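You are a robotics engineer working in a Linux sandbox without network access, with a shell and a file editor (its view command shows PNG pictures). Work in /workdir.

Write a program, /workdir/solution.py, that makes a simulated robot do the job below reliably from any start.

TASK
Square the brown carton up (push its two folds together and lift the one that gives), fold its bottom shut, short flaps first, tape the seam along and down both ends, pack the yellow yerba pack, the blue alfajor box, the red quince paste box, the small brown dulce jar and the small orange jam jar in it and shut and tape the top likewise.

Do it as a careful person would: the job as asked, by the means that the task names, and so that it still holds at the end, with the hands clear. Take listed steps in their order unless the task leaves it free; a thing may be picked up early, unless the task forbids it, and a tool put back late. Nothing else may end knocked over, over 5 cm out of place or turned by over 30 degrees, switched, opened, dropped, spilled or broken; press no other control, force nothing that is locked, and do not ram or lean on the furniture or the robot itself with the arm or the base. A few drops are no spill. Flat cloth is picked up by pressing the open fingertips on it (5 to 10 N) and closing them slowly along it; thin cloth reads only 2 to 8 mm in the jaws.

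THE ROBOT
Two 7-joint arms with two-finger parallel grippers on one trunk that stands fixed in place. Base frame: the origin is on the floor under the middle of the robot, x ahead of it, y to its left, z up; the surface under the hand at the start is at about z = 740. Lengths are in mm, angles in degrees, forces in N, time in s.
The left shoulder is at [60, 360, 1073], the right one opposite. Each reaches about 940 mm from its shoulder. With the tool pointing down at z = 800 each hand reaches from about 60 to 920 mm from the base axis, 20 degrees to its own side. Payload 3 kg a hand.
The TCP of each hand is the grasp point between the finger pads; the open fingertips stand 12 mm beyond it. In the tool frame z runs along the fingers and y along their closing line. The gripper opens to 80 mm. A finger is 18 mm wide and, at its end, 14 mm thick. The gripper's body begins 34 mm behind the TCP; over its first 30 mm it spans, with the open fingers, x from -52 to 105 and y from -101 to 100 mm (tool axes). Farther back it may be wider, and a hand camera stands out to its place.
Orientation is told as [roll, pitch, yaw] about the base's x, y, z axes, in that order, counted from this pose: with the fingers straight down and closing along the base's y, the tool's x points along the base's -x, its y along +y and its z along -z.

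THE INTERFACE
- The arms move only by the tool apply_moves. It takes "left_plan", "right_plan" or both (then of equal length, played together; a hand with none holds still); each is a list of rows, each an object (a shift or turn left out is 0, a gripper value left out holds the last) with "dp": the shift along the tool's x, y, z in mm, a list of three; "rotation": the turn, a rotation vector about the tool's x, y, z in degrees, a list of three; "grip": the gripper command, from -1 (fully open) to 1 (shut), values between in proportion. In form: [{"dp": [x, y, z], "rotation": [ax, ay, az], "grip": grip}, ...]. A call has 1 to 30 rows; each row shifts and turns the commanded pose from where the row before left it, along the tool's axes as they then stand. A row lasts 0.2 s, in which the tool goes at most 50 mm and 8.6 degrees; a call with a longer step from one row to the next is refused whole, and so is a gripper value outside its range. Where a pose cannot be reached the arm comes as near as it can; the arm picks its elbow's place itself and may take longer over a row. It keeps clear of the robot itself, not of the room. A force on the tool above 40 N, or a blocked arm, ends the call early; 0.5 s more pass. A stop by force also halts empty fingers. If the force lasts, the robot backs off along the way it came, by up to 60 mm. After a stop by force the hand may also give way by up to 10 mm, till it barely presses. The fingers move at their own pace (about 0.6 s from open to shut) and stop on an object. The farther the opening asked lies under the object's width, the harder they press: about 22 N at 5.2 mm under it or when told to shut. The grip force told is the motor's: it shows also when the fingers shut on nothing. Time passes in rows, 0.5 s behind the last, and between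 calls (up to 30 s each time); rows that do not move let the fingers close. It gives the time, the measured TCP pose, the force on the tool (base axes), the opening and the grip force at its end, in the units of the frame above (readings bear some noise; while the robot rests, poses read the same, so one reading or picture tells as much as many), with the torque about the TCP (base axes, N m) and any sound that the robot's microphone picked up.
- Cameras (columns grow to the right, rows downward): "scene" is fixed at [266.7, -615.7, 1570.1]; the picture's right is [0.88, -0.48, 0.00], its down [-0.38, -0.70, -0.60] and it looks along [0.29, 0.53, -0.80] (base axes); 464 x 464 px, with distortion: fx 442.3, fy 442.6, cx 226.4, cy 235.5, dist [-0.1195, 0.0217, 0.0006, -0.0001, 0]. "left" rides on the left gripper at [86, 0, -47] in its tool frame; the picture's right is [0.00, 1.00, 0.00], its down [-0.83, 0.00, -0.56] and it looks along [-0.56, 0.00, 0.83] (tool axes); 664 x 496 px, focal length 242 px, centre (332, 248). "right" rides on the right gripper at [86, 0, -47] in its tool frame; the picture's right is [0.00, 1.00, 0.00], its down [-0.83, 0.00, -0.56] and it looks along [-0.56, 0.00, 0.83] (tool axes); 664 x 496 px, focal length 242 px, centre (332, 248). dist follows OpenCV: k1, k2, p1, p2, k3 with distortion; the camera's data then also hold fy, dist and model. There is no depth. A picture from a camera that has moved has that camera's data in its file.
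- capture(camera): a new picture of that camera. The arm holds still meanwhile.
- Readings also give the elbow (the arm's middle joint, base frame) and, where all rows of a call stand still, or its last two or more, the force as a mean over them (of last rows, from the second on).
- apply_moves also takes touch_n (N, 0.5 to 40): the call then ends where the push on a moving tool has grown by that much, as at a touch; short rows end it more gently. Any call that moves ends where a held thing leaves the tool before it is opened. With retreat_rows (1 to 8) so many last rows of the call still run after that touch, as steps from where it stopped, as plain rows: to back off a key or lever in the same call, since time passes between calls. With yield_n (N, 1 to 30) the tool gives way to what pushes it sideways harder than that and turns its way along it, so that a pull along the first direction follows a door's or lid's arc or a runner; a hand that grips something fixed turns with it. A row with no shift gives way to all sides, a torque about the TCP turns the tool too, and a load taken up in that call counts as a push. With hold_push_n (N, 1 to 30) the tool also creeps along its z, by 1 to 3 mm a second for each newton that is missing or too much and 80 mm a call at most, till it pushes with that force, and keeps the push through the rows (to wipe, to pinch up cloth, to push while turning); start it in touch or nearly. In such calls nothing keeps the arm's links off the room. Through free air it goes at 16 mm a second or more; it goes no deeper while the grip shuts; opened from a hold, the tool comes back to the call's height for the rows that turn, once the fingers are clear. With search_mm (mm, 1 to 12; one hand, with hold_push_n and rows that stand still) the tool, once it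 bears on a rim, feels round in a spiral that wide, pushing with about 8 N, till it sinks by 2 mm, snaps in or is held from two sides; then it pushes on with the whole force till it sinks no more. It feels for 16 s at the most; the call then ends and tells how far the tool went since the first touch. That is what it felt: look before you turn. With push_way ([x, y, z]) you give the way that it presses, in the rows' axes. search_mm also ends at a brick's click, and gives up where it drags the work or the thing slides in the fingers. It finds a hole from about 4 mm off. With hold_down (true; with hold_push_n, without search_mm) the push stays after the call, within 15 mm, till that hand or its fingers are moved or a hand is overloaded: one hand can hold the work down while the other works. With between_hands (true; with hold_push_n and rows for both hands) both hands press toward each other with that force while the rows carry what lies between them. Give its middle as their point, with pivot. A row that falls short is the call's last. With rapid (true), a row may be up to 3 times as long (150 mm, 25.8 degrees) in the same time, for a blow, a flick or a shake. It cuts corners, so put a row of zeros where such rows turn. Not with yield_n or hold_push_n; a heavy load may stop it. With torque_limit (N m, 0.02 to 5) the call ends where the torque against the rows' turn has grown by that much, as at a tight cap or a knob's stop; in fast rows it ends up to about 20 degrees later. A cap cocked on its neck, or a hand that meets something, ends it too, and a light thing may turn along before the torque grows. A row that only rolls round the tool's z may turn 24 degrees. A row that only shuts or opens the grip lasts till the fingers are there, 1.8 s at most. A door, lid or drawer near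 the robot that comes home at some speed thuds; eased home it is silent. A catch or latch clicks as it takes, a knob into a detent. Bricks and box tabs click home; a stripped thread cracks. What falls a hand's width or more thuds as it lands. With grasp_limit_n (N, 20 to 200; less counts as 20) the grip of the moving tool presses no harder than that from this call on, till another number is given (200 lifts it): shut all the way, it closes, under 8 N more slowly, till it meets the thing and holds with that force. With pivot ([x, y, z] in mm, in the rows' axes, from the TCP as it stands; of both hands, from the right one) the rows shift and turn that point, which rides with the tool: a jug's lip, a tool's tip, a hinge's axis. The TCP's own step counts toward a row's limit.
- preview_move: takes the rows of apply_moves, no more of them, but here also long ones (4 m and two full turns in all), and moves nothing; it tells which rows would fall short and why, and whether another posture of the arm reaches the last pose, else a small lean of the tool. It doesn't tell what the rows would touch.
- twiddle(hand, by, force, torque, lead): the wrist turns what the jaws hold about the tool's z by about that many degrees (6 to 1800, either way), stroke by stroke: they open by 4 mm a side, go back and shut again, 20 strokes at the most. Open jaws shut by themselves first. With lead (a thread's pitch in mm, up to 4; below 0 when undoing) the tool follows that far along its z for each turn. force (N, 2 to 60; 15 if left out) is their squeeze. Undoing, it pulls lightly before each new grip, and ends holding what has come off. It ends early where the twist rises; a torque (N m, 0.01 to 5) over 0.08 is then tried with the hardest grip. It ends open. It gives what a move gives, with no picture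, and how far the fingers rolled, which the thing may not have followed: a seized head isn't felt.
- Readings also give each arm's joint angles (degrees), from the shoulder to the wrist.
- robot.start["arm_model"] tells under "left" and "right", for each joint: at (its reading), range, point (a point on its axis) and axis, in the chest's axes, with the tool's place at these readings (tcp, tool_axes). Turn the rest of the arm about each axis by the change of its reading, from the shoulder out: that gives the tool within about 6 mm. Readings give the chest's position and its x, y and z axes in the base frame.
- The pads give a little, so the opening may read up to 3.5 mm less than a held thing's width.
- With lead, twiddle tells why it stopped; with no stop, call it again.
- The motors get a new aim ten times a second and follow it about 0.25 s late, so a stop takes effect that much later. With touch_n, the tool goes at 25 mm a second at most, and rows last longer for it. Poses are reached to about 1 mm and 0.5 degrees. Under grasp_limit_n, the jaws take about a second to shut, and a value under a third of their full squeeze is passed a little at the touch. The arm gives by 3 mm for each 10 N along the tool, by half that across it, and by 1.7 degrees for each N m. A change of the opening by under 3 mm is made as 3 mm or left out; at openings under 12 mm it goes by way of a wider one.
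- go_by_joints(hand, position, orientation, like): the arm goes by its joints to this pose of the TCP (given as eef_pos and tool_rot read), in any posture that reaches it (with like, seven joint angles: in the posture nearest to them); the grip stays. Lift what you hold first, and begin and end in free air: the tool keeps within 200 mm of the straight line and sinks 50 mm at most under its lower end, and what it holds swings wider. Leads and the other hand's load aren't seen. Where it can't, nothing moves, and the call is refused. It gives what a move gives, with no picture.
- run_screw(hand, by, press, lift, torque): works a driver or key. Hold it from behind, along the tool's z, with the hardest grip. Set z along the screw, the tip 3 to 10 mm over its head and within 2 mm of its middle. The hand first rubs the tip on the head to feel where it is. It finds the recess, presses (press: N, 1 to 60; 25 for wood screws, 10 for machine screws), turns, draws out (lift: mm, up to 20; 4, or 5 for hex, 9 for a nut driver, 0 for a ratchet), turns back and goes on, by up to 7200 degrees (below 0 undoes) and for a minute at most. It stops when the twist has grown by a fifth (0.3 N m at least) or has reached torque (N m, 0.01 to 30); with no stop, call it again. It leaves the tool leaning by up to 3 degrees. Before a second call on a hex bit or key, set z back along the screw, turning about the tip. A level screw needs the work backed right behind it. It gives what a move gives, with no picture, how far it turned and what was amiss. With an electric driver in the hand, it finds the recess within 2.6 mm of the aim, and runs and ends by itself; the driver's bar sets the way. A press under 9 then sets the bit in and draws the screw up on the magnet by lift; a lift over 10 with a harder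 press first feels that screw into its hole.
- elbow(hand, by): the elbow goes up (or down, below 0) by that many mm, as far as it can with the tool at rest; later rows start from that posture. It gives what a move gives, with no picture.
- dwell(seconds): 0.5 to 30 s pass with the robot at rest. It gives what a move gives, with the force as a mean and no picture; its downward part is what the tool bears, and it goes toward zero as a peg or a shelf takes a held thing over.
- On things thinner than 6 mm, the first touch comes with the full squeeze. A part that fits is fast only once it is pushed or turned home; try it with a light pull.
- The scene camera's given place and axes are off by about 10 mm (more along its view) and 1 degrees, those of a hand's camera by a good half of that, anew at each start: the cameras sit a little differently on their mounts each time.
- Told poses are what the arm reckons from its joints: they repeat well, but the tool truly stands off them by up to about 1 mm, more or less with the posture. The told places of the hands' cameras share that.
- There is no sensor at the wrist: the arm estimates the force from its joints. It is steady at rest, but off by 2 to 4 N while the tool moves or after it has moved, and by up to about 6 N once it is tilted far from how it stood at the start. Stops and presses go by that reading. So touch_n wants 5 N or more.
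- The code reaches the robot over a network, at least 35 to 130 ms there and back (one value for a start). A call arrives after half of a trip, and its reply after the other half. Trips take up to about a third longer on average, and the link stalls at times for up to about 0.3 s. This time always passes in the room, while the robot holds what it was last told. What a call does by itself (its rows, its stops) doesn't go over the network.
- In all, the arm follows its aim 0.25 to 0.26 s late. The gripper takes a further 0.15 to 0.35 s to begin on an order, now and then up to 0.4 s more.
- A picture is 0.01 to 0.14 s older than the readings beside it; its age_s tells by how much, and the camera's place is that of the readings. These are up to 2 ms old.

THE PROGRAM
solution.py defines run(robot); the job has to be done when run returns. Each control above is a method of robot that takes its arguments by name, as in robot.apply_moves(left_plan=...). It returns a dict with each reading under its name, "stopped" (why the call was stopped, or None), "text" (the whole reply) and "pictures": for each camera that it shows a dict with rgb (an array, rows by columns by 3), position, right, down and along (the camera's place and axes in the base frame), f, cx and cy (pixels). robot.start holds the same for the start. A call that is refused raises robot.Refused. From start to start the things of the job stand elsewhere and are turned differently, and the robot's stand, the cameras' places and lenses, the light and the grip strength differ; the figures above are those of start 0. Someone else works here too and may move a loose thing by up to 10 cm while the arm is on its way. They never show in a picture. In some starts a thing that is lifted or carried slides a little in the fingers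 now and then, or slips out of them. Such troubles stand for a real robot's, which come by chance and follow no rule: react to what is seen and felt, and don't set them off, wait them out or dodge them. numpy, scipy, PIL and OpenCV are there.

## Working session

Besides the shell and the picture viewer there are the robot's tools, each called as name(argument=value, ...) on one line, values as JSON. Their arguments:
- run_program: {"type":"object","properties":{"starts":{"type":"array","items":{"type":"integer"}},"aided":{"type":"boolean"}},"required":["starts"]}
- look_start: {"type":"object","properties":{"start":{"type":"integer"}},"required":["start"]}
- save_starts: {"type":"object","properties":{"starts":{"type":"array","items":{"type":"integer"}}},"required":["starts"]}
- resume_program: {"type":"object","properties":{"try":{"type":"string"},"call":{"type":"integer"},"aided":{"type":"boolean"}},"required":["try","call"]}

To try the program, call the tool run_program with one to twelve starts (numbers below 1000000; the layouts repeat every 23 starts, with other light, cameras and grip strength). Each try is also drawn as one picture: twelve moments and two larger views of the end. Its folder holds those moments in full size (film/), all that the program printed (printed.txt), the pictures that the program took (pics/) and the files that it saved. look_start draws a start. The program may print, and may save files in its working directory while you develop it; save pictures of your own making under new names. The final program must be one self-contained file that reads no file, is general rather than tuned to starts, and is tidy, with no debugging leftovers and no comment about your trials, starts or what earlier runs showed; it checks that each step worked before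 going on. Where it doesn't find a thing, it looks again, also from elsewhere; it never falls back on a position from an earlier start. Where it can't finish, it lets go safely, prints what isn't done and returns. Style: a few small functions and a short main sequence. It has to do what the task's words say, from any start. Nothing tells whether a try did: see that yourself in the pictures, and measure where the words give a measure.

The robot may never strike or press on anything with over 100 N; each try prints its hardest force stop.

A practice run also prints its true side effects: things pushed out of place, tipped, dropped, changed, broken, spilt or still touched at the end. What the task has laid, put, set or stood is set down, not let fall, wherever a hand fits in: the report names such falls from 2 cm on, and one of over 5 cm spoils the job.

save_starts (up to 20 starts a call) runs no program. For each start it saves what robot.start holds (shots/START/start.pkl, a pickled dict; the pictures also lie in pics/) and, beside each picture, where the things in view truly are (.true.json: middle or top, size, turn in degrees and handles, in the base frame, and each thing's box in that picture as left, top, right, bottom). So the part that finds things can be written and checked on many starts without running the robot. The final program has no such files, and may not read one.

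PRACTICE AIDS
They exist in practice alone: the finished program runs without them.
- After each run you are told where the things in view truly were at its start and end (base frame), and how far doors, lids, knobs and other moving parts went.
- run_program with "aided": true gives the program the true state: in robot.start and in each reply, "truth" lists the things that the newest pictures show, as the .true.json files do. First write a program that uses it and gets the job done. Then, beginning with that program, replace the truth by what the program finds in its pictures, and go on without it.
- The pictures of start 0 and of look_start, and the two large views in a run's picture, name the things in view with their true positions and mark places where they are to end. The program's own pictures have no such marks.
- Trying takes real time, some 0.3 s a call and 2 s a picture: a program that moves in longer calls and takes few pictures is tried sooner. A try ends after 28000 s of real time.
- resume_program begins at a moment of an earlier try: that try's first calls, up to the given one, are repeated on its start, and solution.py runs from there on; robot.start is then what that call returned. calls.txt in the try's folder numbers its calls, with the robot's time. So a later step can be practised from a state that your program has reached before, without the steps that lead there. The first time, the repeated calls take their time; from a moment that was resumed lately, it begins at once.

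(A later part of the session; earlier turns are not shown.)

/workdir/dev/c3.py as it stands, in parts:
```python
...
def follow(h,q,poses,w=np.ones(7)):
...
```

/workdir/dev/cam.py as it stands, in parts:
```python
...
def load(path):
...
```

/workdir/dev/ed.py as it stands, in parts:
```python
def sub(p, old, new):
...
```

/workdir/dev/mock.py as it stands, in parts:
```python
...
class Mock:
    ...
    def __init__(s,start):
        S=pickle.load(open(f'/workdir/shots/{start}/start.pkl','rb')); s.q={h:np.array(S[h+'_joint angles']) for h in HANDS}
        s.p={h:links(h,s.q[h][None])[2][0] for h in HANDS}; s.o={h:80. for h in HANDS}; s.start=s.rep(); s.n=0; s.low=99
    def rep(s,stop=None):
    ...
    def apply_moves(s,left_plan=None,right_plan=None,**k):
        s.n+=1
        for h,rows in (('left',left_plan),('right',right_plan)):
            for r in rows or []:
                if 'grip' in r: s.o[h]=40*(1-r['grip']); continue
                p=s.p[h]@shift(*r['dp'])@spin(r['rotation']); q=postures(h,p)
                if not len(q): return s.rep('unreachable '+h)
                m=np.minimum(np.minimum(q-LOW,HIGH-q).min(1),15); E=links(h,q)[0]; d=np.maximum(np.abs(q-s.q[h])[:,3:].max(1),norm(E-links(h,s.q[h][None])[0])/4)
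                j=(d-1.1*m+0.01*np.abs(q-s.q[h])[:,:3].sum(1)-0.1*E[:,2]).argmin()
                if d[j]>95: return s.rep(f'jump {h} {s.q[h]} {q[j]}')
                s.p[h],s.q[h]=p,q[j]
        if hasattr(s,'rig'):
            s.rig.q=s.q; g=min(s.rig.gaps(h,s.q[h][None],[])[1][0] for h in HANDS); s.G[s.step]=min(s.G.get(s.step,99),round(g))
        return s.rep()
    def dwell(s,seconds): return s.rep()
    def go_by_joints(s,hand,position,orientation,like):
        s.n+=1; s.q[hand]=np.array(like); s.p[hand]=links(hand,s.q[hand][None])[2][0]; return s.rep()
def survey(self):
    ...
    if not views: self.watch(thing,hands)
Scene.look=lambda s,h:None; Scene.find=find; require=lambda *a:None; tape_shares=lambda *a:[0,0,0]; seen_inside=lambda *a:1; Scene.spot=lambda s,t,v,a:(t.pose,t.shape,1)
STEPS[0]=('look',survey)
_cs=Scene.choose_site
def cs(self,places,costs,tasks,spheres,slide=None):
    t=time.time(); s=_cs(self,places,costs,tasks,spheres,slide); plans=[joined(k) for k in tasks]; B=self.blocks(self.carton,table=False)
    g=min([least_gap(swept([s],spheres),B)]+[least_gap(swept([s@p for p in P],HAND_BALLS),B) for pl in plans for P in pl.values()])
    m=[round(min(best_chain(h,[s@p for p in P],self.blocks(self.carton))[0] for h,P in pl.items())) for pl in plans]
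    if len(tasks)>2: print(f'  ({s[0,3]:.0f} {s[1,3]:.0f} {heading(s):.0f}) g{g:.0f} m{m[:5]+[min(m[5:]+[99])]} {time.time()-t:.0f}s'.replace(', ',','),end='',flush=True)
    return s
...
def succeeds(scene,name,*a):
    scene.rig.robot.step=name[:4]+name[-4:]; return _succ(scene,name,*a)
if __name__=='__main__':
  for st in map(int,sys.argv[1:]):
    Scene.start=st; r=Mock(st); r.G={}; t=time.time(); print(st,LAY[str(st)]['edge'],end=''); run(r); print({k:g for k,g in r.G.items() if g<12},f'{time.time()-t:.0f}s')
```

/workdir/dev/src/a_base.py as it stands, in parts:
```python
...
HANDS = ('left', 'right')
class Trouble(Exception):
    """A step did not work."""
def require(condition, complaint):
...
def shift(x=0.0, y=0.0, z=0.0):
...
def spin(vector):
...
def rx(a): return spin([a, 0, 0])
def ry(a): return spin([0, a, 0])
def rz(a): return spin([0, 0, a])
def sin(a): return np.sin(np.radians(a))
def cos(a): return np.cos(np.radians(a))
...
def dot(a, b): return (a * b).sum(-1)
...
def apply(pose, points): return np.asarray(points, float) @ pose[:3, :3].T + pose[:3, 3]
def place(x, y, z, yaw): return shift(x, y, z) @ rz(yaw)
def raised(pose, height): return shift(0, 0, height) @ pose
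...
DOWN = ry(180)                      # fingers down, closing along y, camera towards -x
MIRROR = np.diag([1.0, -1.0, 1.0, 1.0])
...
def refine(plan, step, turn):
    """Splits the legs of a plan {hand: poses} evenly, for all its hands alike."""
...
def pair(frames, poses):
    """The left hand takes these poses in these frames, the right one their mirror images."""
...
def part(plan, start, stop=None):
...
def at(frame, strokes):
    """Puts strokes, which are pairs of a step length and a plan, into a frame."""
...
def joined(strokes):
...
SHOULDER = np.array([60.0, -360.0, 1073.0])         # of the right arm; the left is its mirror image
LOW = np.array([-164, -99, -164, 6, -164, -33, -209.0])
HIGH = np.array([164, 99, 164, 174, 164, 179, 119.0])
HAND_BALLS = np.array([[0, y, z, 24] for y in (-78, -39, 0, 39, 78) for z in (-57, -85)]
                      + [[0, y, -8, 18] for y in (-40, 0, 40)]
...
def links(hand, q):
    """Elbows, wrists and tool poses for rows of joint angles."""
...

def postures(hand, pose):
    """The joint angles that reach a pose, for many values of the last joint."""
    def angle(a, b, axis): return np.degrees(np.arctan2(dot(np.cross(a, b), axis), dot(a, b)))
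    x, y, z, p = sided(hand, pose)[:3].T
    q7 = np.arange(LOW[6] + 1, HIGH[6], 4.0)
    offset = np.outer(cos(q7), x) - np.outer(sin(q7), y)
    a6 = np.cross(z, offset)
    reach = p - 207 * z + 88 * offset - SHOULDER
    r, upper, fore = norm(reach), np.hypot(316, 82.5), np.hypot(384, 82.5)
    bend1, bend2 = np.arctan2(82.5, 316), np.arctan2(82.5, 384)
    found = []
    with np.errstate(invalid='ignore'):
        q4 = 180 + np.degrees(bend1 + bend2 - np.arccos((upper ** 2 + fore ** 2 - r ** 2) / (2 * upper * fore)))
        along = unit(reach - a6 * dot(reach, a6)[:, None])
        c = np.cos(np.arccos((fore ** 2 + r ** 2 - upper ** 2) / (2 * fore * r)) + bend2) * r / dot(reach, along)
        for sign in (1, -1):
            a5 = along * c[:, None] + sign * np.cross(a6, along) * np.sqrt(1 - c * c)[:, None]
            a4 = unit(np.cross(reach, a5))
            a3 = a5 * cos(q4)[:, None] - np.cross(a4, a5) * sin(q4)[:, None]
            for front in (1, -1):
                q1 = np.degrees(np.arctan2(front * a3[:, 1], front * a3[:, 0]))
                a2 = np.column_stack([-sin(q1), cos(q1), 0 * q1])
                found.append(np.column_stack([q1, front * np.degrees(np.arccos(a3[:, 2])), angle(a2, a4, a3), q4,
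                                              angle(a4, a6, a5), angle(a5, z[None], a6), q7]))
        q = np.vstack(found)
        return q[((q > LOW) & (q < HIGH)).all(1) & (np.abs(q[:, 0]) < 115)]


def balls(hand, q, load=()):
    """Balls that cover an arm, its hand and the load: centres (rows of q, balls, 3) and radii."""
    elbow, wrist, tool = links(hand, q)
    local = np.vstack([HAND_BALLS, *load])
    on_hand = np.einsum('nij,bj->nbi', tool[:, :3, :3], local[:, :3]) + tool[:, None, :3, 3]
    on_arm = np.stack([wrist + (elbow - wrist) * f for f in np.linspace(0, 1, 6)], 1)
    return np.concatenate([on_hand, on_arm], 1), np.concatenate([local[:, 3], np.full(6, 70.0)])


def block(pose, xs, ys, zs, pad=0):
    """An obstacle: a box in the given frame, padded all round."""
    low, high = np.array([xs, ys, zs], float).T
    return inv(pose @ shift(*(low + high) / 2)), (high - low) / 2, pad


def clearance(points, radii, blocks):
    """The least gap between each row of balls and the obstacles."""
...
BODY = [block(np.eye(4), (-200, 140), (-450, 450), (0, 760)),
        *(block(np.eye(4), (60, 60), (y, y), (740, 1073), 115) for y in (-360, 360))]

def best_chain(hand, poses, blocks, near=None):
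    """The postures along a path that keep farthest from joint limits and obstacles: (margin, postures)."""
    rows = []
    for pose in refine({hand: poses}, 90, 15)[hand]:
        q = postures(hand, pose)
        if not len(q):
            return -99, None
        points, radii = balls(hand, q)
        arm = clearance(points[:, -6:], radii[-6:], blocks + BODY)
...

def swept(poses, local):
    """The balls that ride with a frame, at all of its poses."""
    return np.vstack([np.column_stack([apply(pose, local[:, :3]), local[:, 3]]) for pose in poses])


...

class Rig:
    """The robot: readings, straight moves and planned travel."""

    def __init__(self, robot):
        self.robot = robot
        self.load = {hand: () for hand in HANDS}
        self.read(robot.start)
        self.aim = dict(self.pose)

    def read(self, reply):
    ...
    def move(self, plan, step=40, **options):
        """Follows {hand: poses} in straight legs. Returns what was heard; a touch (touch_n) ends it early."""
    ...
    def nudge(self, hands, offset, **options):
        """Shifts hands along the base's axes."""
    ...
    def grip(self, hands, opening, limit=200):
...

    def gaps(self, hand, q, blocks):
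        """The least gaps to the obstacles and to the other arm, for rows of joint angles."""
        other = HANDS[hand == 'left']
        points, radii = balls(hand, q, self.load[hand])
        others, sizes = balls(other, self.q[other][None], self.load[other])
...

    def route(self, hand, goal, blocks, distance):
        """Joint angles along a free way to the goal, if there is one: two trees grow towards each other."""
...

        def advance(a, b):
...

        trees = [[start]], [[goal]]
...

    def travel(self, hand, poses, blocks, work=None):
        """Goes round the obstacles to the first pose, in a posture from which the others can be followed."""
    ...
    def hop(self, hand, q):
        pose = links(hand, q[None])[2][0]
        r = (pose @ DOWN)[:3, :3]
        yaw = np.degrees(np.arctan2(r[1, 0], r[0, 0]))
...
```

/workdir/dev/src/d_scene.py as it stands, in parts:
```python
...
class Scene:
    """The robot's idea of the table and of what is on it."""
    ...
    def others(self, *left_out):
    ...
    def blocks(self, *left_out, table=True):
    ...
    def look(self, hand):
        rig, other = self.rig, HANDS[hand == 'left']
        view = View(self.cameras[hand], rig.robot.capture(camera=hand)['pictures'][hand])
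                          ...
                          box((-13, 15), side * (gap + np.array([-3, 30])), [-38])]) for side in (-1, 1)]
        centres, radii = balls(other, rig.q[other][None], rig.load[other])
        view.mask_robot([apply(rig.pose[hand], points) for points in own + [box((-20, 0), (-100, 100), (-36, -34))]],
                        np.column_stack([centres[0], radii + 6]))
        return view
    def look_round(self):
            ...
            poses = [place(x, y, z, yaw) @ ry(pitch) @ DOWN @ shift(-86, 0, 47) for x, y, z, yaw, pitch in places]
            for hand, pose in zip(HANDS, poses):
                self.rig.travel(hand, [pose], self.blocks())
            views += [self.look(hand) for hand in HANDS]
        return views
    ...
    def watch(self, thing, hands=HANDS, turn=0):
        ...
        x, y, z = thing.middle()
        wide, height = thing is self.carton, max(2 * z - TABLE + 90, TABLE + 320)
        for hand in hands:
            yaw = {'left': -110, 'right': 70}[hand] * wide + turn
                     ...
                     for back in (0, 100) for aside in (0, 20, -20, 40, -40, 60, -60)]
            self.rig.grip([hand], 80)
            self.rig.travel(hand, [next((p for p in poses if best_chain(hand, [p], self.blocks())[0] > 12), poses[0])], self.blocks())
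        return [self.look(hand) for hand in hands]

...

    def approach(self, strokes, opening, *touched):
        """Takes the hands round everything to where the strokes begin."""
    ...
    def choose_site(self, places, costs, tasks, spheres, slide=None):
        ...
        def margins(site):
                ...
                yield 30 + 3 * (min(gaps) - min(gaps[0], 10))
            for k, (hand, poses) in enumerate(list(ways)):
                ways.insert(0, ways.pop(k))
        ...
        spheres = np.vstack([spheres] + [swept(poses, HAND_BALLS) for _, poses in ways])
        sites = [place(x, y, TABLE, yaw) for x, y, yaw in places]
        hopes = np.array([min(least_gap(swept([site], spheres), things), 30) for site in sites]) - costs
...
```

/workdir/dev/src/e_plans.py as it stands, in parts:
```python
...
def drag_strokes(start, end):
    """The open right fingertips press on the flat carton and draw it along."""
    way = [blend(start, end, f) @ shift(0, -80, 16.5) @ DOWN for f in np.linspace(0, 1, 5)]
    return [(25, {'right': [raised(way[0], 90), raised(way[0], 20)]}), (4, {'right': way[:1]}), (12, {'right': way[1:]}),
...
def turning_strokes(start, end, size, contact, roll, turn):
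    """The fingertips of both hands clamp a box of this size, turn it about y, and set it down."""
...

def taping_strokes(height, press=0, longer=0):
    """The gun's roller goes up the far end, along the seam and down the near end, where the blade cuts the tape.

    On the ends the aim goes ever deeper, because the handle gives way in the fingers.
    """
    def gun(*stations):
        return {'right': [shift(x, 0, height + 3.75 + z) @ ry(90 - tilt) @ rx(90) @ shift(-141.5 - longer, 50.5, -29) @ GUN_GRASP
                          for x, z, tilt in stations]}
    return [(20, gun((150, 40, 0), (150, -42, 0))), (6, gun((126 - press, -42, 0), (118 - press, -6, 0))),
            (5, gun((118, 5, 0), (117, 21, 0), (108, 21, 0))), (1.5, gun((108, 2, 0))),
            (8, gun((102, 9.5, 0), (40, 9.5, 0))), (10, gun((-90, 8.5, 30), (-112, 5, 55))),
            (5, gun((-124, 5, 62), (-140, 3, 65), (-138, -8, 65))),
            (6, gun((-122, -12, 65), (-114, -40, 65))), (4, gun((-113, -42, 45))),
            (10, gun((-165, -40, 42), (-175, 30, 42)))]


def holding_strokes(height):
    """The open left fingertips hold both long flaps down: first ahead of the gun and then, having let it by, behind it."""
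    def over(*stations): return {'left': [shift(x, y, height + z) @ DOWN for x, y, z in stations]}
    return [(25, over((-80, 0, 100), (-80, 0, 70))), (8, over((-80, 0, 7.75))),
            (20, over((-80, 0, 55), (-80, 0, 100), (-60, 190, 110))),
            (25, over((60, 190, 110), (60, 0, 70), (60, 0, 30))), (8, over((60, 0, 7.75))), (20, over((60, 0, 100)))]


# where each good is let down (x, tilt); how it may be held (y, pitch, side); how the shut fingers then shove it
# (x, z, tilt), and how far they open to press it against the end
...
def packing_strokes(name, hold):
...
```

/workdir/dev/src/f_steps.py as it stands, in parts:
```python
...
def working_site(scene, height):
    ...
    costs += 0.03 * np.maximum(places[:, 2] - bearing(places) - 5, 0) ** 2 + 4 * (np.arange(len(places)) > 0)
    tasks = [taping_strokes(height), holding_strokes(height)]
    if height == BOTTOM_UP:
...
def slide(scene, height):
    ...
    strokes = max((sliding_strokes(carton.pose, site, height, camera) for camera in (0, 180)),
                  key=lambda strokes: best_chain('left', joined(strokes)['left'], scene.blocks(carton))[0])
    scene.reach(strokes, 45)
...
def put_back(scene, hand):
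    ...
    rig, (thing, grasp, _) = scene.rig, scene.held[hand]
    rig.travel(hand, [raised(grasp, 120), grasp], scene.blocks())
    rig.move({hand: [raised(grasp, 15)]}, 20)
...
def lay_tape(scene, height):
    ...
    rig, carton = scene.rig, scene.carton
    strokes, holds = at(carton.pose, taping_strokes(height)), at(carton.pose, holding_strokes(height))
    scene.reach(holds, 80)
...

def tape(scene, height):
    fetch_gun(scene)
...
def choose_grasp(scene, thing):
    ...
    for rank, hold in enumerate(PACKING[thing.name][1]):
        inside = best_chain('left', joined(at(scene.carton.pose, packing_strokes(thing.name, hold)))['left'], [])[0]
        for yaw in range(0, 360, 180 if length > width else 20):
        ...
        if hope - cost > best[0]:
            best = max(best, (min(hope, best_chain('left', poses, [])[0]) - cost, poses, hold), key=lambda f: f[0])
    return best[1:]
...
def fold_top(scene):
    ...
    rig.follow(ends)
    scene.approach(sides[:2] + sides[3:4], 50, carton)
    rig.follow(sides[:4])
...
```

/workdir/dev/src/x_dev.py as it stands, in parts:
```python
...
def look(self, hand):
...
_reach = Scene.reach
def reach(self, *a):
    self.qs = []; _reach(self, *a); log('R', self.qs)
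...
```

```bash
cd /workdir/dev; mkdir -p bak074; cp src/*.py bak074/; cat ed.py; cat > /tmp/e1.py <<'EOF'
from ed import *
between(A, "HAND_BALLS = np.array([[0, y, z, 24]", "def postures(hand, pose):", '''AXES = [2, 1, 2, 1, 2, 1, 2]                        # of the joints, each in its own frame
OFFSETS = (0, 0), (0, 0), (0, 0), (82.5, 316), (-82.5, 384), (0, 0), (-88, 207)     # x and z from the joint before
# balls (x, y, z, radius) that cover the arm, each in the frame of a joint, and those of the hand in the tool's frame
ARM_LINKS = [2, 2, 2, 3, 3, 4, 4, 4, 4, 4, 5, 5]
ARM_BALLS = np.array([(0, 0, 0, 75), (0, 0, 156, 62), (0, 0, 236, 62), (0, 50, 0, 62), (0, -50, 0, 62),
                      (0, 0, -320, 58), (0, 0, -250, 58), (2, 62, -158, 38), (2, 64, -85, 46), (2, 78, 0, 53),
                      (0, -24, -19, 52), (-81, 0, -36, 48)], float)
HAND_BALLS = np.array([(0, 0, -193, 46), (0, 0, -132, 45), (86, 0, -70, 21), (50, 0, -88, 14), (-35, 0, -62, 18),
                       *((0, y, z, 24) for y in (-78, -39, 0, 39, 78) for z in (-57, -85)),
                       *((0, y, -8, 18) for y in (-40, 0, 40))], float)
ELBOW, GRIPPER = 3, 14                              # where these parts begin among all the balls


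def other_hand(hand):
    return HANDS[hand == 'left']


def sided(hand, pose):
    return MIRROR @ pose @ MIRROR if hand == 'left' else pose


def joint_frames(q):
    """The frames of the right arm's joints for rows of joint angles; the last one is the tool's."""
    frames = [shift(*SHOULDER)]
    for axis, (x, z), c, s in zip(AXES, OFFSETS, cos(q.T), sin(q.T)):
        step, a, b = np.tile(shift(x, 0, z), (len(q), 1, 1)), (axis + 1) % 3, (axis + 2) % 3
        step[:, a, a], step[:, a, b], step[:, b, a], step[:, b, b] = c, -s, s, c
        frames.append(frames[-1] @ step)
    return np.stack(frames[1:], 1)


''')
sub(A, "q7 = np.arange(LOW[6] + 1, HIGH[6], 4.0)", "q7 = np.arange(LOW[6] + 1, HIGH[6], 3.0)")
between(A, "def balls(hand, q, load=()):", "def block(pose", '''def joint_courses(hand, q, poses):
    """How the arm follows poses from rows of joint angles: with the least joint motion, shying from the joints' ends."""
    course = []
    for pose in poses:
        goal = sided(hand, pose)
        for shyness in (0.5, 0):
            frames = joint_frames(q)
            tool, axes = frames[:, -1], frames[:, range(7), :3, AXES].swapaxes(0, 1)
            rates = np.dstack([np.radians(np.cross(axes, tool[:, None, :3, 3] - frames[..., :3, 3])), axes])
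            turn = np.degrees(np.cross(tool[:, :3, :3], goal[:3, :3], axis=-2).sum(-1)) / 2
            push = shyness * (np.clip(q, LOW + 16, HIGH - 16) - q)
            error = np.hstack([goal[:3, 3] - tool[:, :3, 3], turn]) - (push[..., None] * rates).sum(1)
            weights = np.linalg.solve(rates.swapaxes(1, 2) @ rates + 1e-4 * np.eye(6), error[..., None])
            q = q + push + (rates @ weights)[..., 0]
        course.append(q)
    return np.stack(course, 1)


def balls(hand, q, load=()):
    """Balls that cover an arm, its hand and the load, for any array of postures: centres and radii."""
    local = np.vstack([ARM_BALLS, HAND_BALLS, *load])
    frames = joint_frames(q.reshape(-1, 7))[:, ARM_LINKS + [6] * (len(local) - len(ARM_LINKS))]
    side = np.array([1, -1 if hand == 'left' else 1, 1])
    local[len(ARM_LINKS):, :3] *= side
    centres = (frames[..., :3, :3] @ local[:, :3, None])[..., 0] + frames[..., :3, 3]
    return (centres * side).reshape(*q.shape[:-1], -1, 3), local[:, 3]


def ball_gaps(centres, radii, others, sizes):
    """The gaps between each of some balls and each of the others."""
    squares = dot(centres, centres)[..., None] + dot(others, others)[..., None, :] - 2 * centres @ others.swapaxes(-1, -2)
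    return np.sqrt(np.abs(squares)) - radii[:, None] - sizes


''')
between(A, "def best_chain(hand, poses, blocks, near=None):", "def swept(", '''def timeline(strokes):
    """The poses of the hands side by side; a hand that has no part in a stroke waits."""
    line = {hand: poses[:1] for hand, poses in joined(strokes).items()}
    for _, plan in strokes:
        for hand, poses in line.items():
            poses += plan.get(hand, poses[-1:] * len(next(iter(plan.values()))))
    return refine(line, 60, 12)


def rate_courses(hand, courses, blocks):
    """For each course of an arm: its margin to joint ends, jerks and obstacles, its awkwardness, and its balls."""
    centres, radii = balls(hand, courses)
    elbow = centres[:, :, ELBOW:ELBOW + 2, 2].mean(2)
    jerk = np.abs(np.diff(courses, axis=1, prepend=courses[:, :1])).max(2)
    margins = [np.minimum(courses - LOW, HIGH - courses).min(2), courses[..., 3] - 35, 36 - 0.8 * jerk, (elbow - 1000) / 4,
               clearance(centres[:, :, ELBOW:GRIPPER - 2], radii[ELBOW:GRIPPER - 2], blocks + BODY) - 8]
    cost = (1400 - elbow.mean(1)) / 60 + 0.01 * np.abs(courses[..., :3]).sum(2).mean(1)
    return np.min(margins, (0, 2)), cost, centres, radii


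def best_courses(strokes, blocks, now=None, kept=()):
    """The arms' postures along strokes with the widest margin, also to each other: (margin, {hand: postures}).

    Only the first posture can be chosen, and not even that for the kept hands, which go on from where they are now.
    """
    courses, rated, chosen = {}, {}, {}
    for hand, poses in timeline(strokes).items():
        starts = now[hand][None] if hand in kept else postures(hand, poses[0])
        if not len(starts):
            return -99, {}
        courses[hand] = joint_courses(hand, starts[::len(starts) // 60 + 1], poses)
        rated[hand] = rate_courses(hand, courses[hand], blocks)
    margins = {}
    for hand in list(courses) * len(courses):
        (margin, cost, centres, radii), other = rated[hand], other_hand(hand)
        if other in chosen:
            gaps = ball_gaps(centres, radii, rated[other][2][chosen[other]], radii)
            gaps[..., GRIPPER:, GRIPPER:] = 99      # how near the grippers come is the strokes' own affair
            margin = np.minimum(margin, gaps.min((1, 2, 3)) - 12)
        if now:
            cost = cost + 0.012 * np.abs(courses[hand][:, 0] - now[hand]).max(1)
        chosen[hand] = (np.minimum(margin, 17 + margin / 10) - cost).argmax()
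        margins[hand] = margin[chosen[hand]]
    return min(margins.values()), {hand: courses[hand][k] for hand, k in chosen.items()}


def margin_of(hand, poses, blocks=()):
    return best_courses([(40, {hand: poses})], list(blocks))[0]


''')
between(A, "    def gaps(self, hand, q, blocks):", "    def route(", '''    def gaps(self, hand, q, blocks=()):
        """The least gaps to the obstacles and to the other arm, for rows of joint angles."""
        other = other_hand(hand)
        centres, radii = balls(hand, q, self.load[hand])
        between = ball_gaps(centres, radii, *balls(other, self.q[other], self.load[other]))
        return clearance(centres[:, ELBOW:], radii[ELBOW:], [*blocks, *BODY]), between.min((1, 2))

''')
src=open(A).read(); i=src.index("    def travel(self"); j=src.index("        r = (pose @ DOWN)[:3, :3]")
open(A,'w').write(src[:i]+'''    def step_aside(self, hand, course, distance):
        """Takes a hand up and outwards till its arm is that far from these postures of the other arm."""
        for _ in range(5):
            if self.gaps(other_hand(hand), course)[1].min() < distance:
                self.nudge([hand], OUTWARD[hand])

    def go_near(self, hand, q, pose, blocks):
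        """Goes by the joints to a pose in the given posture, or as near to it as the other arm allows."""
        stops = joint_courses(hand, q[None], [shift(*k * OUTWARD[hand]) @ pose for k in range(7)])[0]
        for distance in (45, 70, 95):
            self.step_aside(hand, self.q[other_hand(hand)][None], distance)
            way = self.route(hand, stops[np.argmax(self.gaps(hand, stops)[1] > distance)], blocks, distance)
            if way and all(self.hop(hand, stop) for stop in way):
                return
        raise Trouble(f'the {hand} arm finds no free way')

    def travel(self, strokes, blocks, work=None, kept=()):
        """Goes round the blocks to where the strokes begin, in postures that suit the strokes and the blocks at work."""
        margin, courses = best_courses(strokes, blocks if work is None else work, self.q, kept)
        require(margin > -8, 'a place is out of reach')
        for idle in set(HANDS) - set(courses):
            self.step_aside(idle, courses[other_hand(idle)], 45)
        first = {hand: poses[:1] for hand, poses in joined(strokes).items() if hand not in kept}
        for hand, (pose,) in first.items():
            self.go_near(hand, courses[hand][0], pose, blocks)
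        self.move(first)

    def hop(self, hand, q):
        pose = sided(hand, joint_frames(q[None])[0, -1])
'''+src[j:])
sub(A, "class Rig:", "OUTWARD = {'left': np.array([0, 40, 15]), 'right': np.array([0, -40, 15])}\n\n\nclass Rig:")

sub(D, "rig, other = self.rig, HANDS[hand == 'left']", "rig, other = self.rig, other_hand(hand)")
sub(D, "balls(other, rig.q[other][None], rig.load[other])", "balls(other, rig.q[other], rig.load[other])")
sub(D, "np.column_stack([centres[0], radii + 6]))", "np.column_stack([centres, radii + 12]))")
sub(D, """            for hand, pose in zip(HANDS, poses):
                self.rig.travel(hand, [pose], self.blocks())
""", """            self.rig.travel([(40, {hand: [pose] for hand, pose in zip(HANDS, poses)})], self.blocks())
""")
sub(D, """        wide, height = thing is self.carton, max(2 * z - TABLE + 90, TABLE + 320)
""", """        wide, height, plan = thing is self.carton, max(2 * z - TABLE + 90, TABLE + 320), {}
""")
between(D, "            self.rig.grip([hand], 80)\n            self.rig.travel(hand, [next(", "        return [self.look(hand) for hand in hands]", """            plan[hand] = [next((pose for pose in poses if margin_of(hand, [pose], self.blocks()) > 12), poses[0])]
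        self.approach([(40, plan)], 80)
""")
between(D, "    def approach(self", "    def reach(self", '''    def approach(self, strokes, opening, *touched, kept=()):
        """Takes the hands round everything to where the strokes begin; empty ones are set to the opening."""
        empty = [hand for hand in joined(strokes) if hand not in (*kept, *self.held)]
        if empty:
            self.rig.grip(empty, opening)
        self.rig.travel(strokes, self.blocks(), self.blocks(*touched), kept)

''')
between(D, "            for k, (hand, poses) in enumerate(list(ways)):", "        sites = [", """            for k, strokes in enumerate(list(tasks)):       # the task that turned a place down last is tried first
                tasks.insert(0, tasks.pop(k))
                yield 1.5 * best_courses(at(site, strokes), everything)[0] + 3

        things, everything = self.blocks(self.carton, table=False) + BODY[1:], self.blocks(self.carton)
        spheres = np.vstack([spheres] + [swept(poses, HAND_BALLS) for task in tasks for poses in joined(task).values()])
""")

between(E, "def taping_strokes(", "# where each good is let down", '''def taping_strokes(height, press=0, longer=0):
    """The gun's roller goes up the far end, along the seam and down the near end, where the blade cuts the tape.

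    On the ends the aim goes ever deeper, because the handle gives way in the fingers. The open left fingertips
    hold both long flaps down: first ahead of the gun and then, having let it by, behind it.
    """
    def gun(*stations):
        return {'right': [shift(x, 0, height + 3.75 + z) @ ry(90 - tilt) @ rx(90) @ shift(-141.5 - longer, 50.5, -29) @ GUN_GRASP
                          for x, z, tilt in stations]}

    def hold(*stations): return {'left': [shift(x, y, height + z) @ DOWN for x, y, z in stations]}
    return [(25, hold((-80, 0, 100), (-80, 0, 70))), (8, hold((-80, 0, 7.75))),
            (20, gun((150, 40, 0), (150, -42, 0))), (6, gun((126 - press, -42, 0), (118 - press, -6, 0))),
            (5, gun((118, 5, 0), (117, 21, 0), (108, 21, 0))), (1.5, gun((108, 2, 0))),
            (8, hold((-80, 0, 7.75))), (8, gun((102, 9.5, 0), (40, 9.5, 0))),
            (20, hold((-80, 0, 55), (-80, 0, 100), (-60, 190, 110))), (10, gun((-90, 8.5, 30), (-112, 5, 55))),
            (25, hold((60, 190, 110), (60, 0, 70), (60, 0, 30))), (8, hold((60, 0, 7.75))),
            (5, gun((-124, 5, 62), (-140, 3, 65), (-138, -8, 65))), (6, gun((-122, -12, 65), (-114, -40, 65))),
            (4, gun((-113, -42, 45))), (10, gun((-165, -40, 42), (-175, 30, 42))), (20, hold((60, 0, 100)))]


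''')
sub(E, "shift(0, -80, 16.5)", "shift(0, -80, 18.5)")

sub(F, "tasks = [taping_strokes(height), holding_strokes(height)]", "tasks = [taping_strokes(height)]")
sub(F, "best_chain('left', joined(strokes)['left'], scene.blocks(carton))[0])", "best_courses(strokes, scene.blocks(carton))[0])")
sub(F, "rig.travel(hand, [raised(grasp, 120), grasp], scene.blocks())", "rig.travel([(20, {hand: [raised(grasp, 120), grasp]})], scene.blocks())")
between(F, "    strokes, holds = at(carton.pose, taping_strokes(height))", "def tape(scene, height):", """    strokes = at(carton.pose, taping_strokes(height))
    scene.reach(strokes, 80)
    rig.follow(strokes[:2])
    require(any('rip' in rig.follow(at(carton.pose, taping_strokes(height, press)[2:4])) for press in (0, 5, 10)),
            'the tape does not stick')
    rig.follow(strokes[4:5])
    rig.move(strokes[5][1], strokes[5][0], touch_n=7)
    longer = rig.pose['right'][2, 3] - strokes[5][1]['right'][0][2, 3] - 9.5     # the touch tells how the gun is held
    rig.follow(at(carton.pose, taping_strokes(height, longer=longer))[6:])


""")
sub(F, "best_chain('left', joined(at(scene.carton.pose, packing_strokes(thing.name, hold)))['left'], [])[0]", "best_courses(at(scene.carton.pose, packing_strokes(thing.name, hold)), [])[0]")
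sub(F, "best_chain('left', poses, [])[0]", "margin_of('left', poses)")
sub(F, "scene.approach(sides[:2] + sides[3:4], 50, carton)", "scene.approach([(20, part(ends[1][1], -1))] + sides, 50, carton, kept=['left'])")
EOF
python3 /tmp/e1.py; grep -n "best_chain\|links(" src/*.py
```

```text
def sub(p, old, new):
    s=open(p).read(); assert s.count(old)==1,(p,old,s.count(old)); open(p,'w').write(s.replace(old,new))
def between(p, a, b, new):
    s=open(p).read(); i=s.index(a); j=s.index(b,i); open(p,'w').write(s[:i]+new+s[j:])
A,B,C,D,E,F,X=('/workdir/dev/src/'+n+'.py' for n in ('a_base','b_cam','c_things','d_scene','e_plans','f_steps','x_dev'))
src/a_base.py:109:def links(hand, q):
src/a_base.py:153:    elbow, wrist, tool = links(hand, q)
src/a_base.py:179:def best_chain(hand, poses, blocks, near=None):
src/a_base.py:319:                margin, chain = best_chain(hand, [shift(*k * outward) @ poses[0], *poses],
src/a_base.py:331:        pose = links(hand, q[None])[2][0]
src/d_scene.py:68:            self.rig.travel(hand, [next((p for p in poses if best_chain(hand, [p], self.blocks())[0] > 12), poses[0])], self.blocks())
src/d_scene.py:134:                yield 1.5 * best_chain(hand, [site @ pose for pose in poses], everything)[0] + 3
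src/f_steps.py:103:                  key=lambda strokes: best_chain('left', joined(strokes)['left'], scene.blocks(carton))[0])
src/f_steps.py:234:        inside = best_chain('left', joined(at(scene.carton.pose, packing_strokes(thing.name, hold)))['left'], [])[0]
src/f_steps.py:244:            best = max(best, (min(hope, best_chain('left', poses, [])[0]) - cost, poses, hold), key=lambda f: f[0])Traceback (most recent call last):
  File "/tmp/e1.py", line 1, in <module>
    from ed import *
ModuleNotFoundError: No module named 'ed'
```

```bash
cd /workdir/dev; sed -i "s/\[(20, part(ends\[1\]\[1\], -1))\] + sides/[(20, {'left': [rig.aim['left']]})] + sides/" /tmp/e1.py; PYTHONPATH=. python3 /tmp/e1.py; grep -n "best_chain\|links(" src/[a-fx]*.py; cat addlay.py; cat mk2.sh
python3 - <<'EOF'
from ed import *
M='/workdir/dev/mock.py'
between(M,"        for h,rows in (('left',left_plan)","    def dwell(","""        P={h:r for h,r in (('left',left_plan),('right',right_plan)) if r}
        for i in range(len(next(iter(P.values())))):
            for h,rows in P.items():
                r=rows[i]
                if 'grip' in r: s.o[h]=40*(1-r['grip']); continue
                p=s.p[h]@shift(*r['dp'])@spin(r['rotation']); q=joint_courses(h,s.q[h][None],[p])[0,0]
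                s.note('lim',np.minimum(q-LOW,HIGH-q).min()); s.note('jerk',35-np.abs(q-s.q[h]).max())
                s.p[h],s.q[h]=p,q
            g=ball_gaps(*balls('left',s.q['left']),*balls('right',s.q['right'])); s.note('hh',g[GRIPPER:,GRIPPER:].min()); g[GRIPPER:,GRIPPER:]=99; s.note('arm',g.min()-12)
        return s.rep()
    def note(s,k,v):
        if hasattr(s,'G'): k=s.step+':'+k; s.G[k]=min(s.G.get(k,99),round(v))
""")
src=open(M).read()
src=src.replace("links(h,s.q[h][None])[2][0]","sided(h,joint_frames(s.q[h][None])[0,-1])").replace("links(hand,s.q[hand][None])[2][0]","sided(hand,joint_frames(s.q[hand][None])[0,-1])")
src=src.replace("m=[round(min(best_chain(h,[s@p for p in P],self.blocks(self.carton))[0] for h,P in pl.items())) for pl in plans]","m=[round(best_courses(at(s,k),self.blocks(self.carton))[0]) for k in tasks]")
src=src.replace("s=_cs(self,places,costs,tasks,spheres,slide)","s=_cs(self,places,costs,list(tasks),spheres,slide)").replace("if len(tasks)>2: print","print").replace("m{m[:5]+[min(m[5:]+[99])]}","m{m[:4]+[min(m[4:])] if len(m)>4 else m}")
src=src.replace("require=lambda *a:None","require=lambda c,t:(None if c or 'reach' not in t else print(' OUT',end=''))").replace("name[:4]+name[-4:]","str([s[0] for s in STEPS].index(name))").replace("if g<12}","if g<8}")
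open(M,'w').write(src)
EOF
```

```text
import json,pickle,glob,sys,numpy as np
L=json.load(open('layouts.json'))
for f in glob.glob('/workdir/runs/*/state1.pkl'):
    st=int(f.split('start')[1].split('/')[0])%23
    if str(st) in L: continue
    S=pickle.load(open(f,'rb')); L[str(st)]={'edge':int(S['edge']),**{n:[float(p[0,3]),float(p[1,3]),float(np.degrees(np.arctan2(p[1,0],p[0,0])))] for n,(p,s) in S['things'].items()}}
json.dump(L,open('layouts.json','w'))
for k in sorted(L,key=lambda k:L[k]['edge']): print(k,L[k]['edge'],*[np.round(L[k][n]).astype(int).tolist() for n in ('leaflet','tray','tape gun')])
#!/bin/bash
cd /workdir/dev; printf '%s\n' "$@" | xargs -P2 -I{} sh -c 'python3 mock.py {} 2>&1 | tr "\n" " " | sed "s/The carton is packed and taped./OK/" | cut -c1-420; echo' | grep .
```

```bash
cd /workdir/dev; python3 addlay.py; export OMP_NUM_THREADS=1; time ./mk2.sh 17 9 3 14
```

```text
17 200 [628, -241, 1] [498, 152, -71] [399, -552, -16]
9 202 [628, -243, 6] [571, 172, 101] [423, -575, 16]
0 298 [717, -251, -3] [640, 170, 76] [507, -537, -13]
10 346 [823, -330, -10] [657, 93, 169] [574, -655, 9]
2 348 [805, -305, 0] [709, 69, -112] [579, -635, 0]
8 348 [791, -272, 2] [627, 184, 124] [578, -529, 7]
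15 348 [772, -336, -11] [564, 123, -97] [537, -605, -17]
12 348 [806, -207, 0] [738, 187, -10] [580, -534, 0]
14 350 [780, -202, 0] [540, 84, -77] [550, -625, 20]
18 396 [835, -344, -18] [746, 25, 90] [573, -717, 0]
6 398 [870, -47, 4] [667, 175, 95] [591, -530, 14]
20 398 [820, -256, 6] [679, 164, -124] [604, -538, 13]
3 400 [857, -309, 0] [572, 92, 158] [630, -635, 0]
19 400 [858, -258, 0] [674, 157, 13] [630, -584, 0]
7 446 [931, -233, -7] [656, 90, -128] [670, -659, 22]
13 446 [910, -275, -9] [742, 165, -120] [637, -629, -1]
5 448 [884, -287, 6] [664, 219, -106] [667, -528, -2]
11 448 [937, -287, 10] [753, 93, -8] [652, -667, -9]
16 448 [880, -309, 15] [663, 55, 0] [674, -648, 8]
1 496 [981, -260, -6] [749, 187, 65] [686, -588, 11]
4 496 [958, -334, -4] [821, 115, 155] [732, -639, 23]
9 202  (449 -136 12) g12 m[20,20] 2s  (449 -136 12) g12 m[20,20] 2s  (453 -235 95) g26 m[27,19] 1s  (408 -172 49) g25 m[11,26,1] 5s  (457 -127 49) g15 m[11,27,9,32,26] 4sOK {'7:lim': -9} 20s 
17 200  (441 -176 -18) g22 m[8,11] 2s  (441 -176 -18) g22 m[8,11] 2s  (453 -235 95) g27 m[27,19] 2s  (406 -216 44) g31 m[11,28,-3] 5s  (466 -129 49) g21 m[11,27,10,32,26] 5sOK {'6:arm': -74, '7:lim': -18, '8:arm': 6, '16:lim': 7, '16:jerk': 5} 23s 
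3 400  (630 -238 -19) g15 m[16,31] 2s  (630 -238 -19) g15 m[16,31] 2s  (551 -256 85) g32 m[27,26] 2s  (542 -236 27) g4 m[10,30,1] 12s  (575 -216 25) g26 m[11,28,17,32,19] 12sOK {'7:lim': 1} 35s 
14 350  (513 -260 -29) g22 m[14,17] 2s  (513 -260 -29) g22 m[14,17] 2s  (523 -210 76) g34 m[26,19] 2s  (545 -240 26) g2 m[4,30,2] 10s  (565 -148 27) g24 m[11,30,19,32,26] 21sOK {'7:lim': 2} 42s 
real	1m4.871s
user	1m56.058s
sys	0m3.202s
```

```bash
cd /workdir/dev; cat > g3.py <<'EOF'
from mock import *
def why(strokes,blocks):
    m,C=best_courses(strokes,blocks); out=[]
    for h,c in C.items():
        lim=np.minimum(c-LOW,HIGH-c); k=np.unravel_index(lim.argmin(),lim.shape); ce,r=balls(h,c)
        out.append(f"{h[0]} q{k[1]+1}:{lim.min():.0f}@{k[0]}/{len(c)} j{36-.8*np.abs(np.diff(c,axis=0)).max():.0f} s{c[:,3].min()-35:.0f} o{clearance(ce[:,ELBOW:GRIPPER-2],r[ELBOW:GRIPPER-2],blocks+BODY).min()-8:.0f}")
    if len(C)==2:
        g=ball_gaps(*balls('left',C['left']),*balls('right',C['right'])); g[:,GRIPPER:,GRIPPER:]=99; k=np.unravel_index(g.argmin(),g.shape); out.append(f'arm{g.min()-12:.0f}@{tuple(map(int,k))}')
    return f'{m:.0f} '+' '.join(out)
def world(l):
    sc=Scene(Rig(Mock(0))); sc.start=l; survey(sc); return sc
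if __name__=='__main__':
  for l,site in ((17,(408,-172,49)),(17,(420,-200,30)),(0,(500,-170,30)),(3,(542,-236,27)),(14,(545,-240,20)),(1,(600,-180,20))):
    sc=world(l); Bk=sc.blocks(sc.carton); S=place(*site[:2],TABLE,site[2]); print(l,site)
    print('  tape',why(at(S,taping_strokes(181)),Bk))
    for name,T,size in (('long',np.eye(4),(247,167,184)),('ends',rz(-90),(167,247,184))):
        for d in (1,-1): print('  ',name,d,why(at(S@T,turning_strokes(np.eye(4),np.eye(4),size,25,-180*d,180*d)),Bk))
EOF
OMP_NUM_THREADS=1 python3 g3.py
```

```text
17 (408, -172, 49)
  tape 11 l q7:32@23/51 j21 s58 o44 r q4:19@43/51 j25 s59 o130 arm11@(17, 12, 17)
   long 1 -13 l q5:4@14/41 j28 s102 o58 r q2:52@37/41 j30 s66 o-13 arm87@(0, 14, 14)
   long -1 -65 l q5:-12@4/41 j29 s106 o58 r q7:-65@37/41 j27 s65 o-15 arm87@(0, 14, 14)
   ends 1 -132 l q2:45@18/39 j29 s50 o21 r q4:-23@38/39 j18 s122 o-132 arm87@(0, 14, 14)
   ends -1 -75 l q7:-59@35/39 j28 s60 o-37 r q2:-11@21/39 j22 s126 o-75 arm87@(0, 14, 14)
17 (420, -200, 30)
  tape 3 l q7:20@4/52 j26 s58 o87 r q4:3@44/52 j21 s67 o62 arm11@(17, 12, 17)
   long 1 -99 
   long -1 -99 
   ends 1 -99 
   ends -1 -99 
0 (500, -170, 30)
  tape 9 l q7:29@4/52 j26 s49 o145 r q4:9@42/52 j21 s45 o90 arm11@(17, 12, 17)
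   long 1 -2 l q5:-2@29/41 j29 s93 o30 r q2:48@37/41 j30 s60 o46 arm87@(0, 14, 14)
   long -1 -63 l q7:-46@35/41 j28 s95 o-15 r q7:-63@37/41 j27 s65 o-17 arm87@(0, 14, 14)
   ends 1 -99 
   ends -1 -99 
3 (542, -236, 27)
  tape 10 l q7:33@4/51 j18 s10 o145 r q4:18@41/51 j25 s32 o129 arm11@(17, 12, 17)
   long 1 0 l q5:0@29/41 j29 s76 o35 r q2:43@37/41 j30 s49 o22 arm87@(0, 14, 14)
   long -1 -65 l q7:-50@36/41 j27 s81 o5 r q7:-65@37/41 j28 s53 o-12 arm87@(0, 14, 14)
   ends 1 -99 
   ends -1 -99 
14 (545, -240, 20)
  tape -12 l q4:17@51/52 j15 s-12 o145 r q4:11@42/52 j17 s38 o95 arm11@(17, 12, 17)
   long 1 10 l q5:11@27/41 j29 s75 o10 r q2:47@37/41 j30 s57 o20 arm87@(0, 14, 14)
   long -1 -63 l q7:-58@36/41 j27 s79 o7 r q7:-63@37/41 j27 s61 o-17 arm87@(0, 14, 14)
   ends 1 -99 
   ends -1 -99 
1 (600, -180, 20)
  tape -4 l q4:25@51/52 j16 s-4 o145 r q4:11@41/52 j15 s9 o91 arm11@(17, 12, 17)
   long 1 20 l q5:21@27/41 j29 s76 o79 r q2:42@37/41 j30 s45 o20 arm87@(0, 14, 14)
   long -1 -63 l q6:-16@17/41 j29 s70 o-17 r q7:-63@37/41 j27 s52 o-9 arm87@(0, 14, 14)
   ends 1 -99 
   ends -1 -99 
```

```bash
cd /workdir/runs; for s in 0 3 15 18 20; do echo "$s: "; awk '/STEP 7 /,/STEP 8 /' 074_start$s/log.txt | grep -A9 "^R " | grep " lr " | awk '{print $3,$4,$6,$7,$10,$13,$18,$19}' | sed -n '1p;4,6p'; done; grep -c blocked 074*/log.txt | tr '\n' ' '
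```

```text
0: 
[25,26,9,132,141,56,-170] [-11,45,3,98,55,95,-148] [-2,-2,-4] [-2,0,3]    
[26,18,10,131,140,48,-162] [-10,34,4,104,57,97,-144] [-6,6,-5] [1,-9,0]    
[10,29,22,130,144,64,-67] [-5,45,-3,97,69,106,-38] [-6,7,-3] [0,-8,-1]    
[2,41,32,124,139,48,-3] [4,50,-12,97,64,99,26] [-6,6,-5] [0,-8,1]    
3: 
[27,32,18,123,156,48,-178] [-15,48,-1,92,48,104,-151] [-2,-2,2] [-1,3,2]    
[28,24,19,120,155,39,-172] [-14,37,-1,99,50,106,-147] [-8,7,-2] [2,-5,0]    
[4,40,39,121,155,56,-83] [-6,48,-11,92,64,116,-41] [-8,8,1] [3,-9,0]    
[-9,63,54,112,153,34,-34] [2,53,-20,93,59,109,21] [-7,9,0] [5,-10,1]    
15: 
[10,34,30,125,149,47,-182] [-5,48,-10,92,56,106,-152] [2,2,-2] [-2,-1,-1]    
[10,26,34,123,150,38,-175] [-4,37,-9,99,56,107,-147] [-5,13,-3] [2,-12,-3]    
[-14,49,53,122,147,50,-91] [0,49,-16,92,69,117,-40] [-4,14,-3] [2,-13,-2]    
[-22,77,64,112,150,25,-50] [8,54,-24,93,65,110,22] [-4,14,-3] [4,-11,-1]    
18: 
[4,37,36,123,146,44,-184] [-20,48,7,93,47,99,-147] [0,2,2] [-2,-3,2]    
[4,29,40,120,147,36,-177] [-20,37,9,100,49,100,-143] [-2,11,1] [3,-12,0]    
[-20,58,60,119,143,43,-97] [-11,48,-2,93,63,110,-37] [-4,13,4] [2,-13,1]    
[-22,79,64,109,148,22,-48] [-3,51,-11,93,58,102,25] [-4,12,1] [3,-13,3]    
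20: 
[1,29,31,134,141,51,-179] [-5,46,0,95,57,98,-148] [-1,-1,3] [-2,0,0]    
[0,19,35,133,142,44,-170] [-4,36,0,101,58,99,-144] [-5,10,1] [3,-9,-2]    
[-19,39,49,131,141,55,-81] [1,47,-8,95,71,109,-37] [-3,8,2] [3,-8,1]    
[-27,63,58,123,139,31,-30] [8,51,-14,95,66,101,26] [-7,8,2] [4,-10,0]    
074_start0/log.txt:0 074_start1/log.txt:0 074_start14/log.txt:0 074_start15/log.txt:0 074_start16/log.txt:0 074_start17/log.txt:3 074_start18/log.txt:0 074_start19/log.txt:0 074_start20/log.txt:0 074_start3/log.txt:0 074_start4/log.txt:0 074_start9/log.txt:1 
```

```bash
cd /workdir/dev; python3 - <<'EOF'
from ed import *
sub(A,"ELBOW, GRIPPER = 3, 14                              # where these parts begin among all the balls","ELBOW, HAND = 3, len(ARM_BALLS)                     # where these parts begin among all the balls")
sub(A,"ELBOW:GRIPPER - 2], radii[ELBOW:GRIPPER - 2]","ELBOW:HAND], radii[ELBOW:HAND]")
sub(A,"gaps[..., GRIPPER:, GRIPPER:] = 99      # how near the grippers come is the strokes' own affair","gaps[..., HAND:, HAND:] = 99            # how near the hands come is the strokes' own affair")
sub(A,"    local = np.vstack([ARM_BALLS, HAND_BALLS, *load])\n    frames = joint_frames(q.reshape(-1, 7))[:, ARM_LINKS + [6] * (len(local) - len(ARM_LINKS))]","    local = np.vstack([ARM_BALLS, HAND_BALLS, *load])\n    frames = joint_frames(q.reshape(-1, 7))[:, ARM_LINKS + [6] * (len(local) - HAND)]")
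sub(A,"local[len(ARM_LINKS):, :3]","local[HAND:, :3]")
EOF
sed -i 's/GRIPPER-2/HAND/g; s/GRIPPER/HAND/g' g3.py mock.py
cat > g4.py <<'EOF'
from g3 import *
def turning(start, mid, end, size, contact, roll, turn, extra, l0, l1):
    def clamp(site,f,z,gap):
        fr=site@shift(*apply(shift(0,0,z)@ry(turn*f),(0,0,contact))); c=cos(roll+turn*f); lean=(l1 if c>0 else l0)*c
        return fr, shift(0,size[1]/2+gap+9*abs(sin(lean)))@ry(roll+turn*f)@rx(lean-90)@rz(90)@DOWN@shift(0,0,-12)
    first,top,last=size[2]/2,np.hypot(size[0],size[2])/2+15+extra,size[2]/2
    st=[(start,0,first+130,22),(start,0,first,22),(start,0,first,-4),(start,0,top,-4)]+[(mid,f,top,-4) for f in np.linspace(0,1,13)]+[(end,1,top,-4),(end,1,last,-4),(end,1,last,22),(end,1,last+130,22)]
    fr,po=zip(*[clamp(*s) for s in st]); return [(20,pair(list(fr),list(po)))]
for l,site in ((17,(408,-172,49)),(17,(406,-216,44)),(0,(500,-170,32)),(3,(542,-236,27)),(14,(545,-200,25))):
    sc=world(l); Bk=sc.blocks(sc.carton); S=place(*site[:2],TABLE,site[2]); print(l,site)
    for extra,yaw,dx,l0,l1 in ((0,None,0,14,14),(100,None,0,14,14),(100,None,0,18,28),(180,None,0,18,28),(60,0,0,14,14),(100,0,0,18,28),(100,10,40,18,28)):
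        Mi=S if yaw is None else place(site[0]+dx,site[1],TABLE,yaw)
        print('  ',extra,yaw,l0,l1,why(turning(S,Mi,S,(247,167,184),25,-180,180,extra,l0,l1),Bk)[:-18])
EOF
OMP_NUM_THREADS=1 python3 g4.py
```

```text
17 (408, -172, 49)
   0 None 14 14 -12 l q5:4@13/40 j28 s102 o59 r q2:52@36/40 j30 s66 o-12
   100 None 14 14 -12 l q5:1@15/42 j26 s107 o59 r q2:52@38/42 j30 s66 o-12
   100 None 18 28 -2 l q5:-2@16/42 j27 s101 o118 r q7:51@5/42 j30 s65 o30
   180 None 18 28 -2 l q7:-2@10/46 j25 s102 o118 r q6:47@20/46 j30 s63 o30
   60 0 14 14 -53 l q5:-53@46/50 j20 s96 o34 r q4:19@33/50 j29 s67 o-12
   100 0 18 28 -20 l q5:-20@45/50 j23 s94 o46 r q4:12@33/50 j29 s72 o30
   100 10 18 28 -37 l q5:-37@40/48 j16 s96 o46 r q4:27@32/48 j29 s72 o30
17 (406, -216, 44)
   0 None 14 14 -2 l q5:-2@13/40 j29 s98 o61 r q2:54@36/40 j30 s70 o11
   100 None 14 14 -5 l q5:-5@16/42 j28 s99 o61 r q2:54@38/42 j30 s70 o11
   100 None 18 28 -9 l q5:-9@15/42 j26 s97 o113 r q4:50@29/42 j30 s69 o51
   180 None 18 28 -8 l q5:-8@17/46 j25 s96 o121 r q6:46@20/46 j30 s67 o51
   60 0 14 14 -47 l q5:-47@44/48 j19 s92 o43 r q4:21@33/48 j28 s71 o11
   100 0 18 28 -22 l q5:-22@44/48 j21 s90 o56 r q4:15@32/48 j28 s76 o51
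   100 10 18 28 -33 l q5:-33@38/46 j14 s91 o55 r q4:29@31/46 j29 s75 o51
0 (500, -170, 32)
   0 None 14 14 -8 l q5:-8@39/40 j29 s92 o17 r q2:48@36/40 j30 s59 o40
   100 None 14 14 -10 l q5:-10@28/42 j27 s95 o71 r q2:47@38/42 j30 s60 o40
   100 None 18 28 -22 l q5:-22@27/42 j25 s94 o136 r q4:57@29/42 j30 s60 o82
   180 None 18 28 -17 l q5:-17@4/46 j22 s89 o135 r q6:52@19/46 j30 s58 o82
   60 0 14 14 -2 l q5:-2@38/46 j18 s85 o75 r q4:34@31/46 j27 s62 o41
   100 0 18 28 -2 l q5:-2@41/46 j14 s85 o137 r q4:28@31/46 j27 s67 o82
   100 10 18 28 -3 l q5:-3@39/44 j10 s86 o137 r q4:44@30/44 j29 s67 o82
3 (542, -236, 27)
   0 None 14 14 0 l q5:0@28/40 j29 s77 o37 r q2:43@36/40 j30 s49 o23
   100 None 14 14 -2 l q5:-2@27/42 j28 s79 o69 r q2:43@38/42 j30 s51 o23
   100 None 18 28 -12 l q5:-12@27/42 j25 s77 o103 r q2:52@38/42 j30 s50 o84
   180 None 18 28 -6 l q5:-6@28/46 j24 s77 o103 r q6:51@19/46 j30 s48 o84
   60 0 14 14 7 l q5:7@38/46 j20 s70 o65 r q2:44@42/46 j28 s53 o23
   100 0 18 28 7 l q5:7@5/46 j16 s70 o102 r q4:38@31/46 j28 s59 o84
   100 10 18 28 6 l q5:6@39/44 j10 s71 o102 r q2:53@40/44 j29 s59 o84
14 (545, -200, 25)
   0 None 14 14 8 l q5:8@28/40 j29 s80 o16 r q2:45@36/40 j30 s53 o32
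   100 None 14 14 5 l q5:5@27/42 j28 s84 o18 r q2:46@38/42 j30 s56 o32
   100 None 18 28 -4 l q5:-4@27/42 j25 s82 o70 r q2:54@38/42 j30 s54 o92
   180 None 18 28 0 l q5:0@28/46 j23 s83 o70 r q6:54@19/46 j30 s53 o92
   60 0 14 14 15 l q5:15@38/46 j21 s74 o17 r q4:44@31/46 j28 s57 o32
   100 0 18 28 14 l q5:14@41/46 j19 s74 o70 r q4:37@31/46 j28 s63 o92
   100 10 18 28 13 l q5:13@39/44 j13 s75 o69 r q4:54@30/44 j29 s63 o92
```

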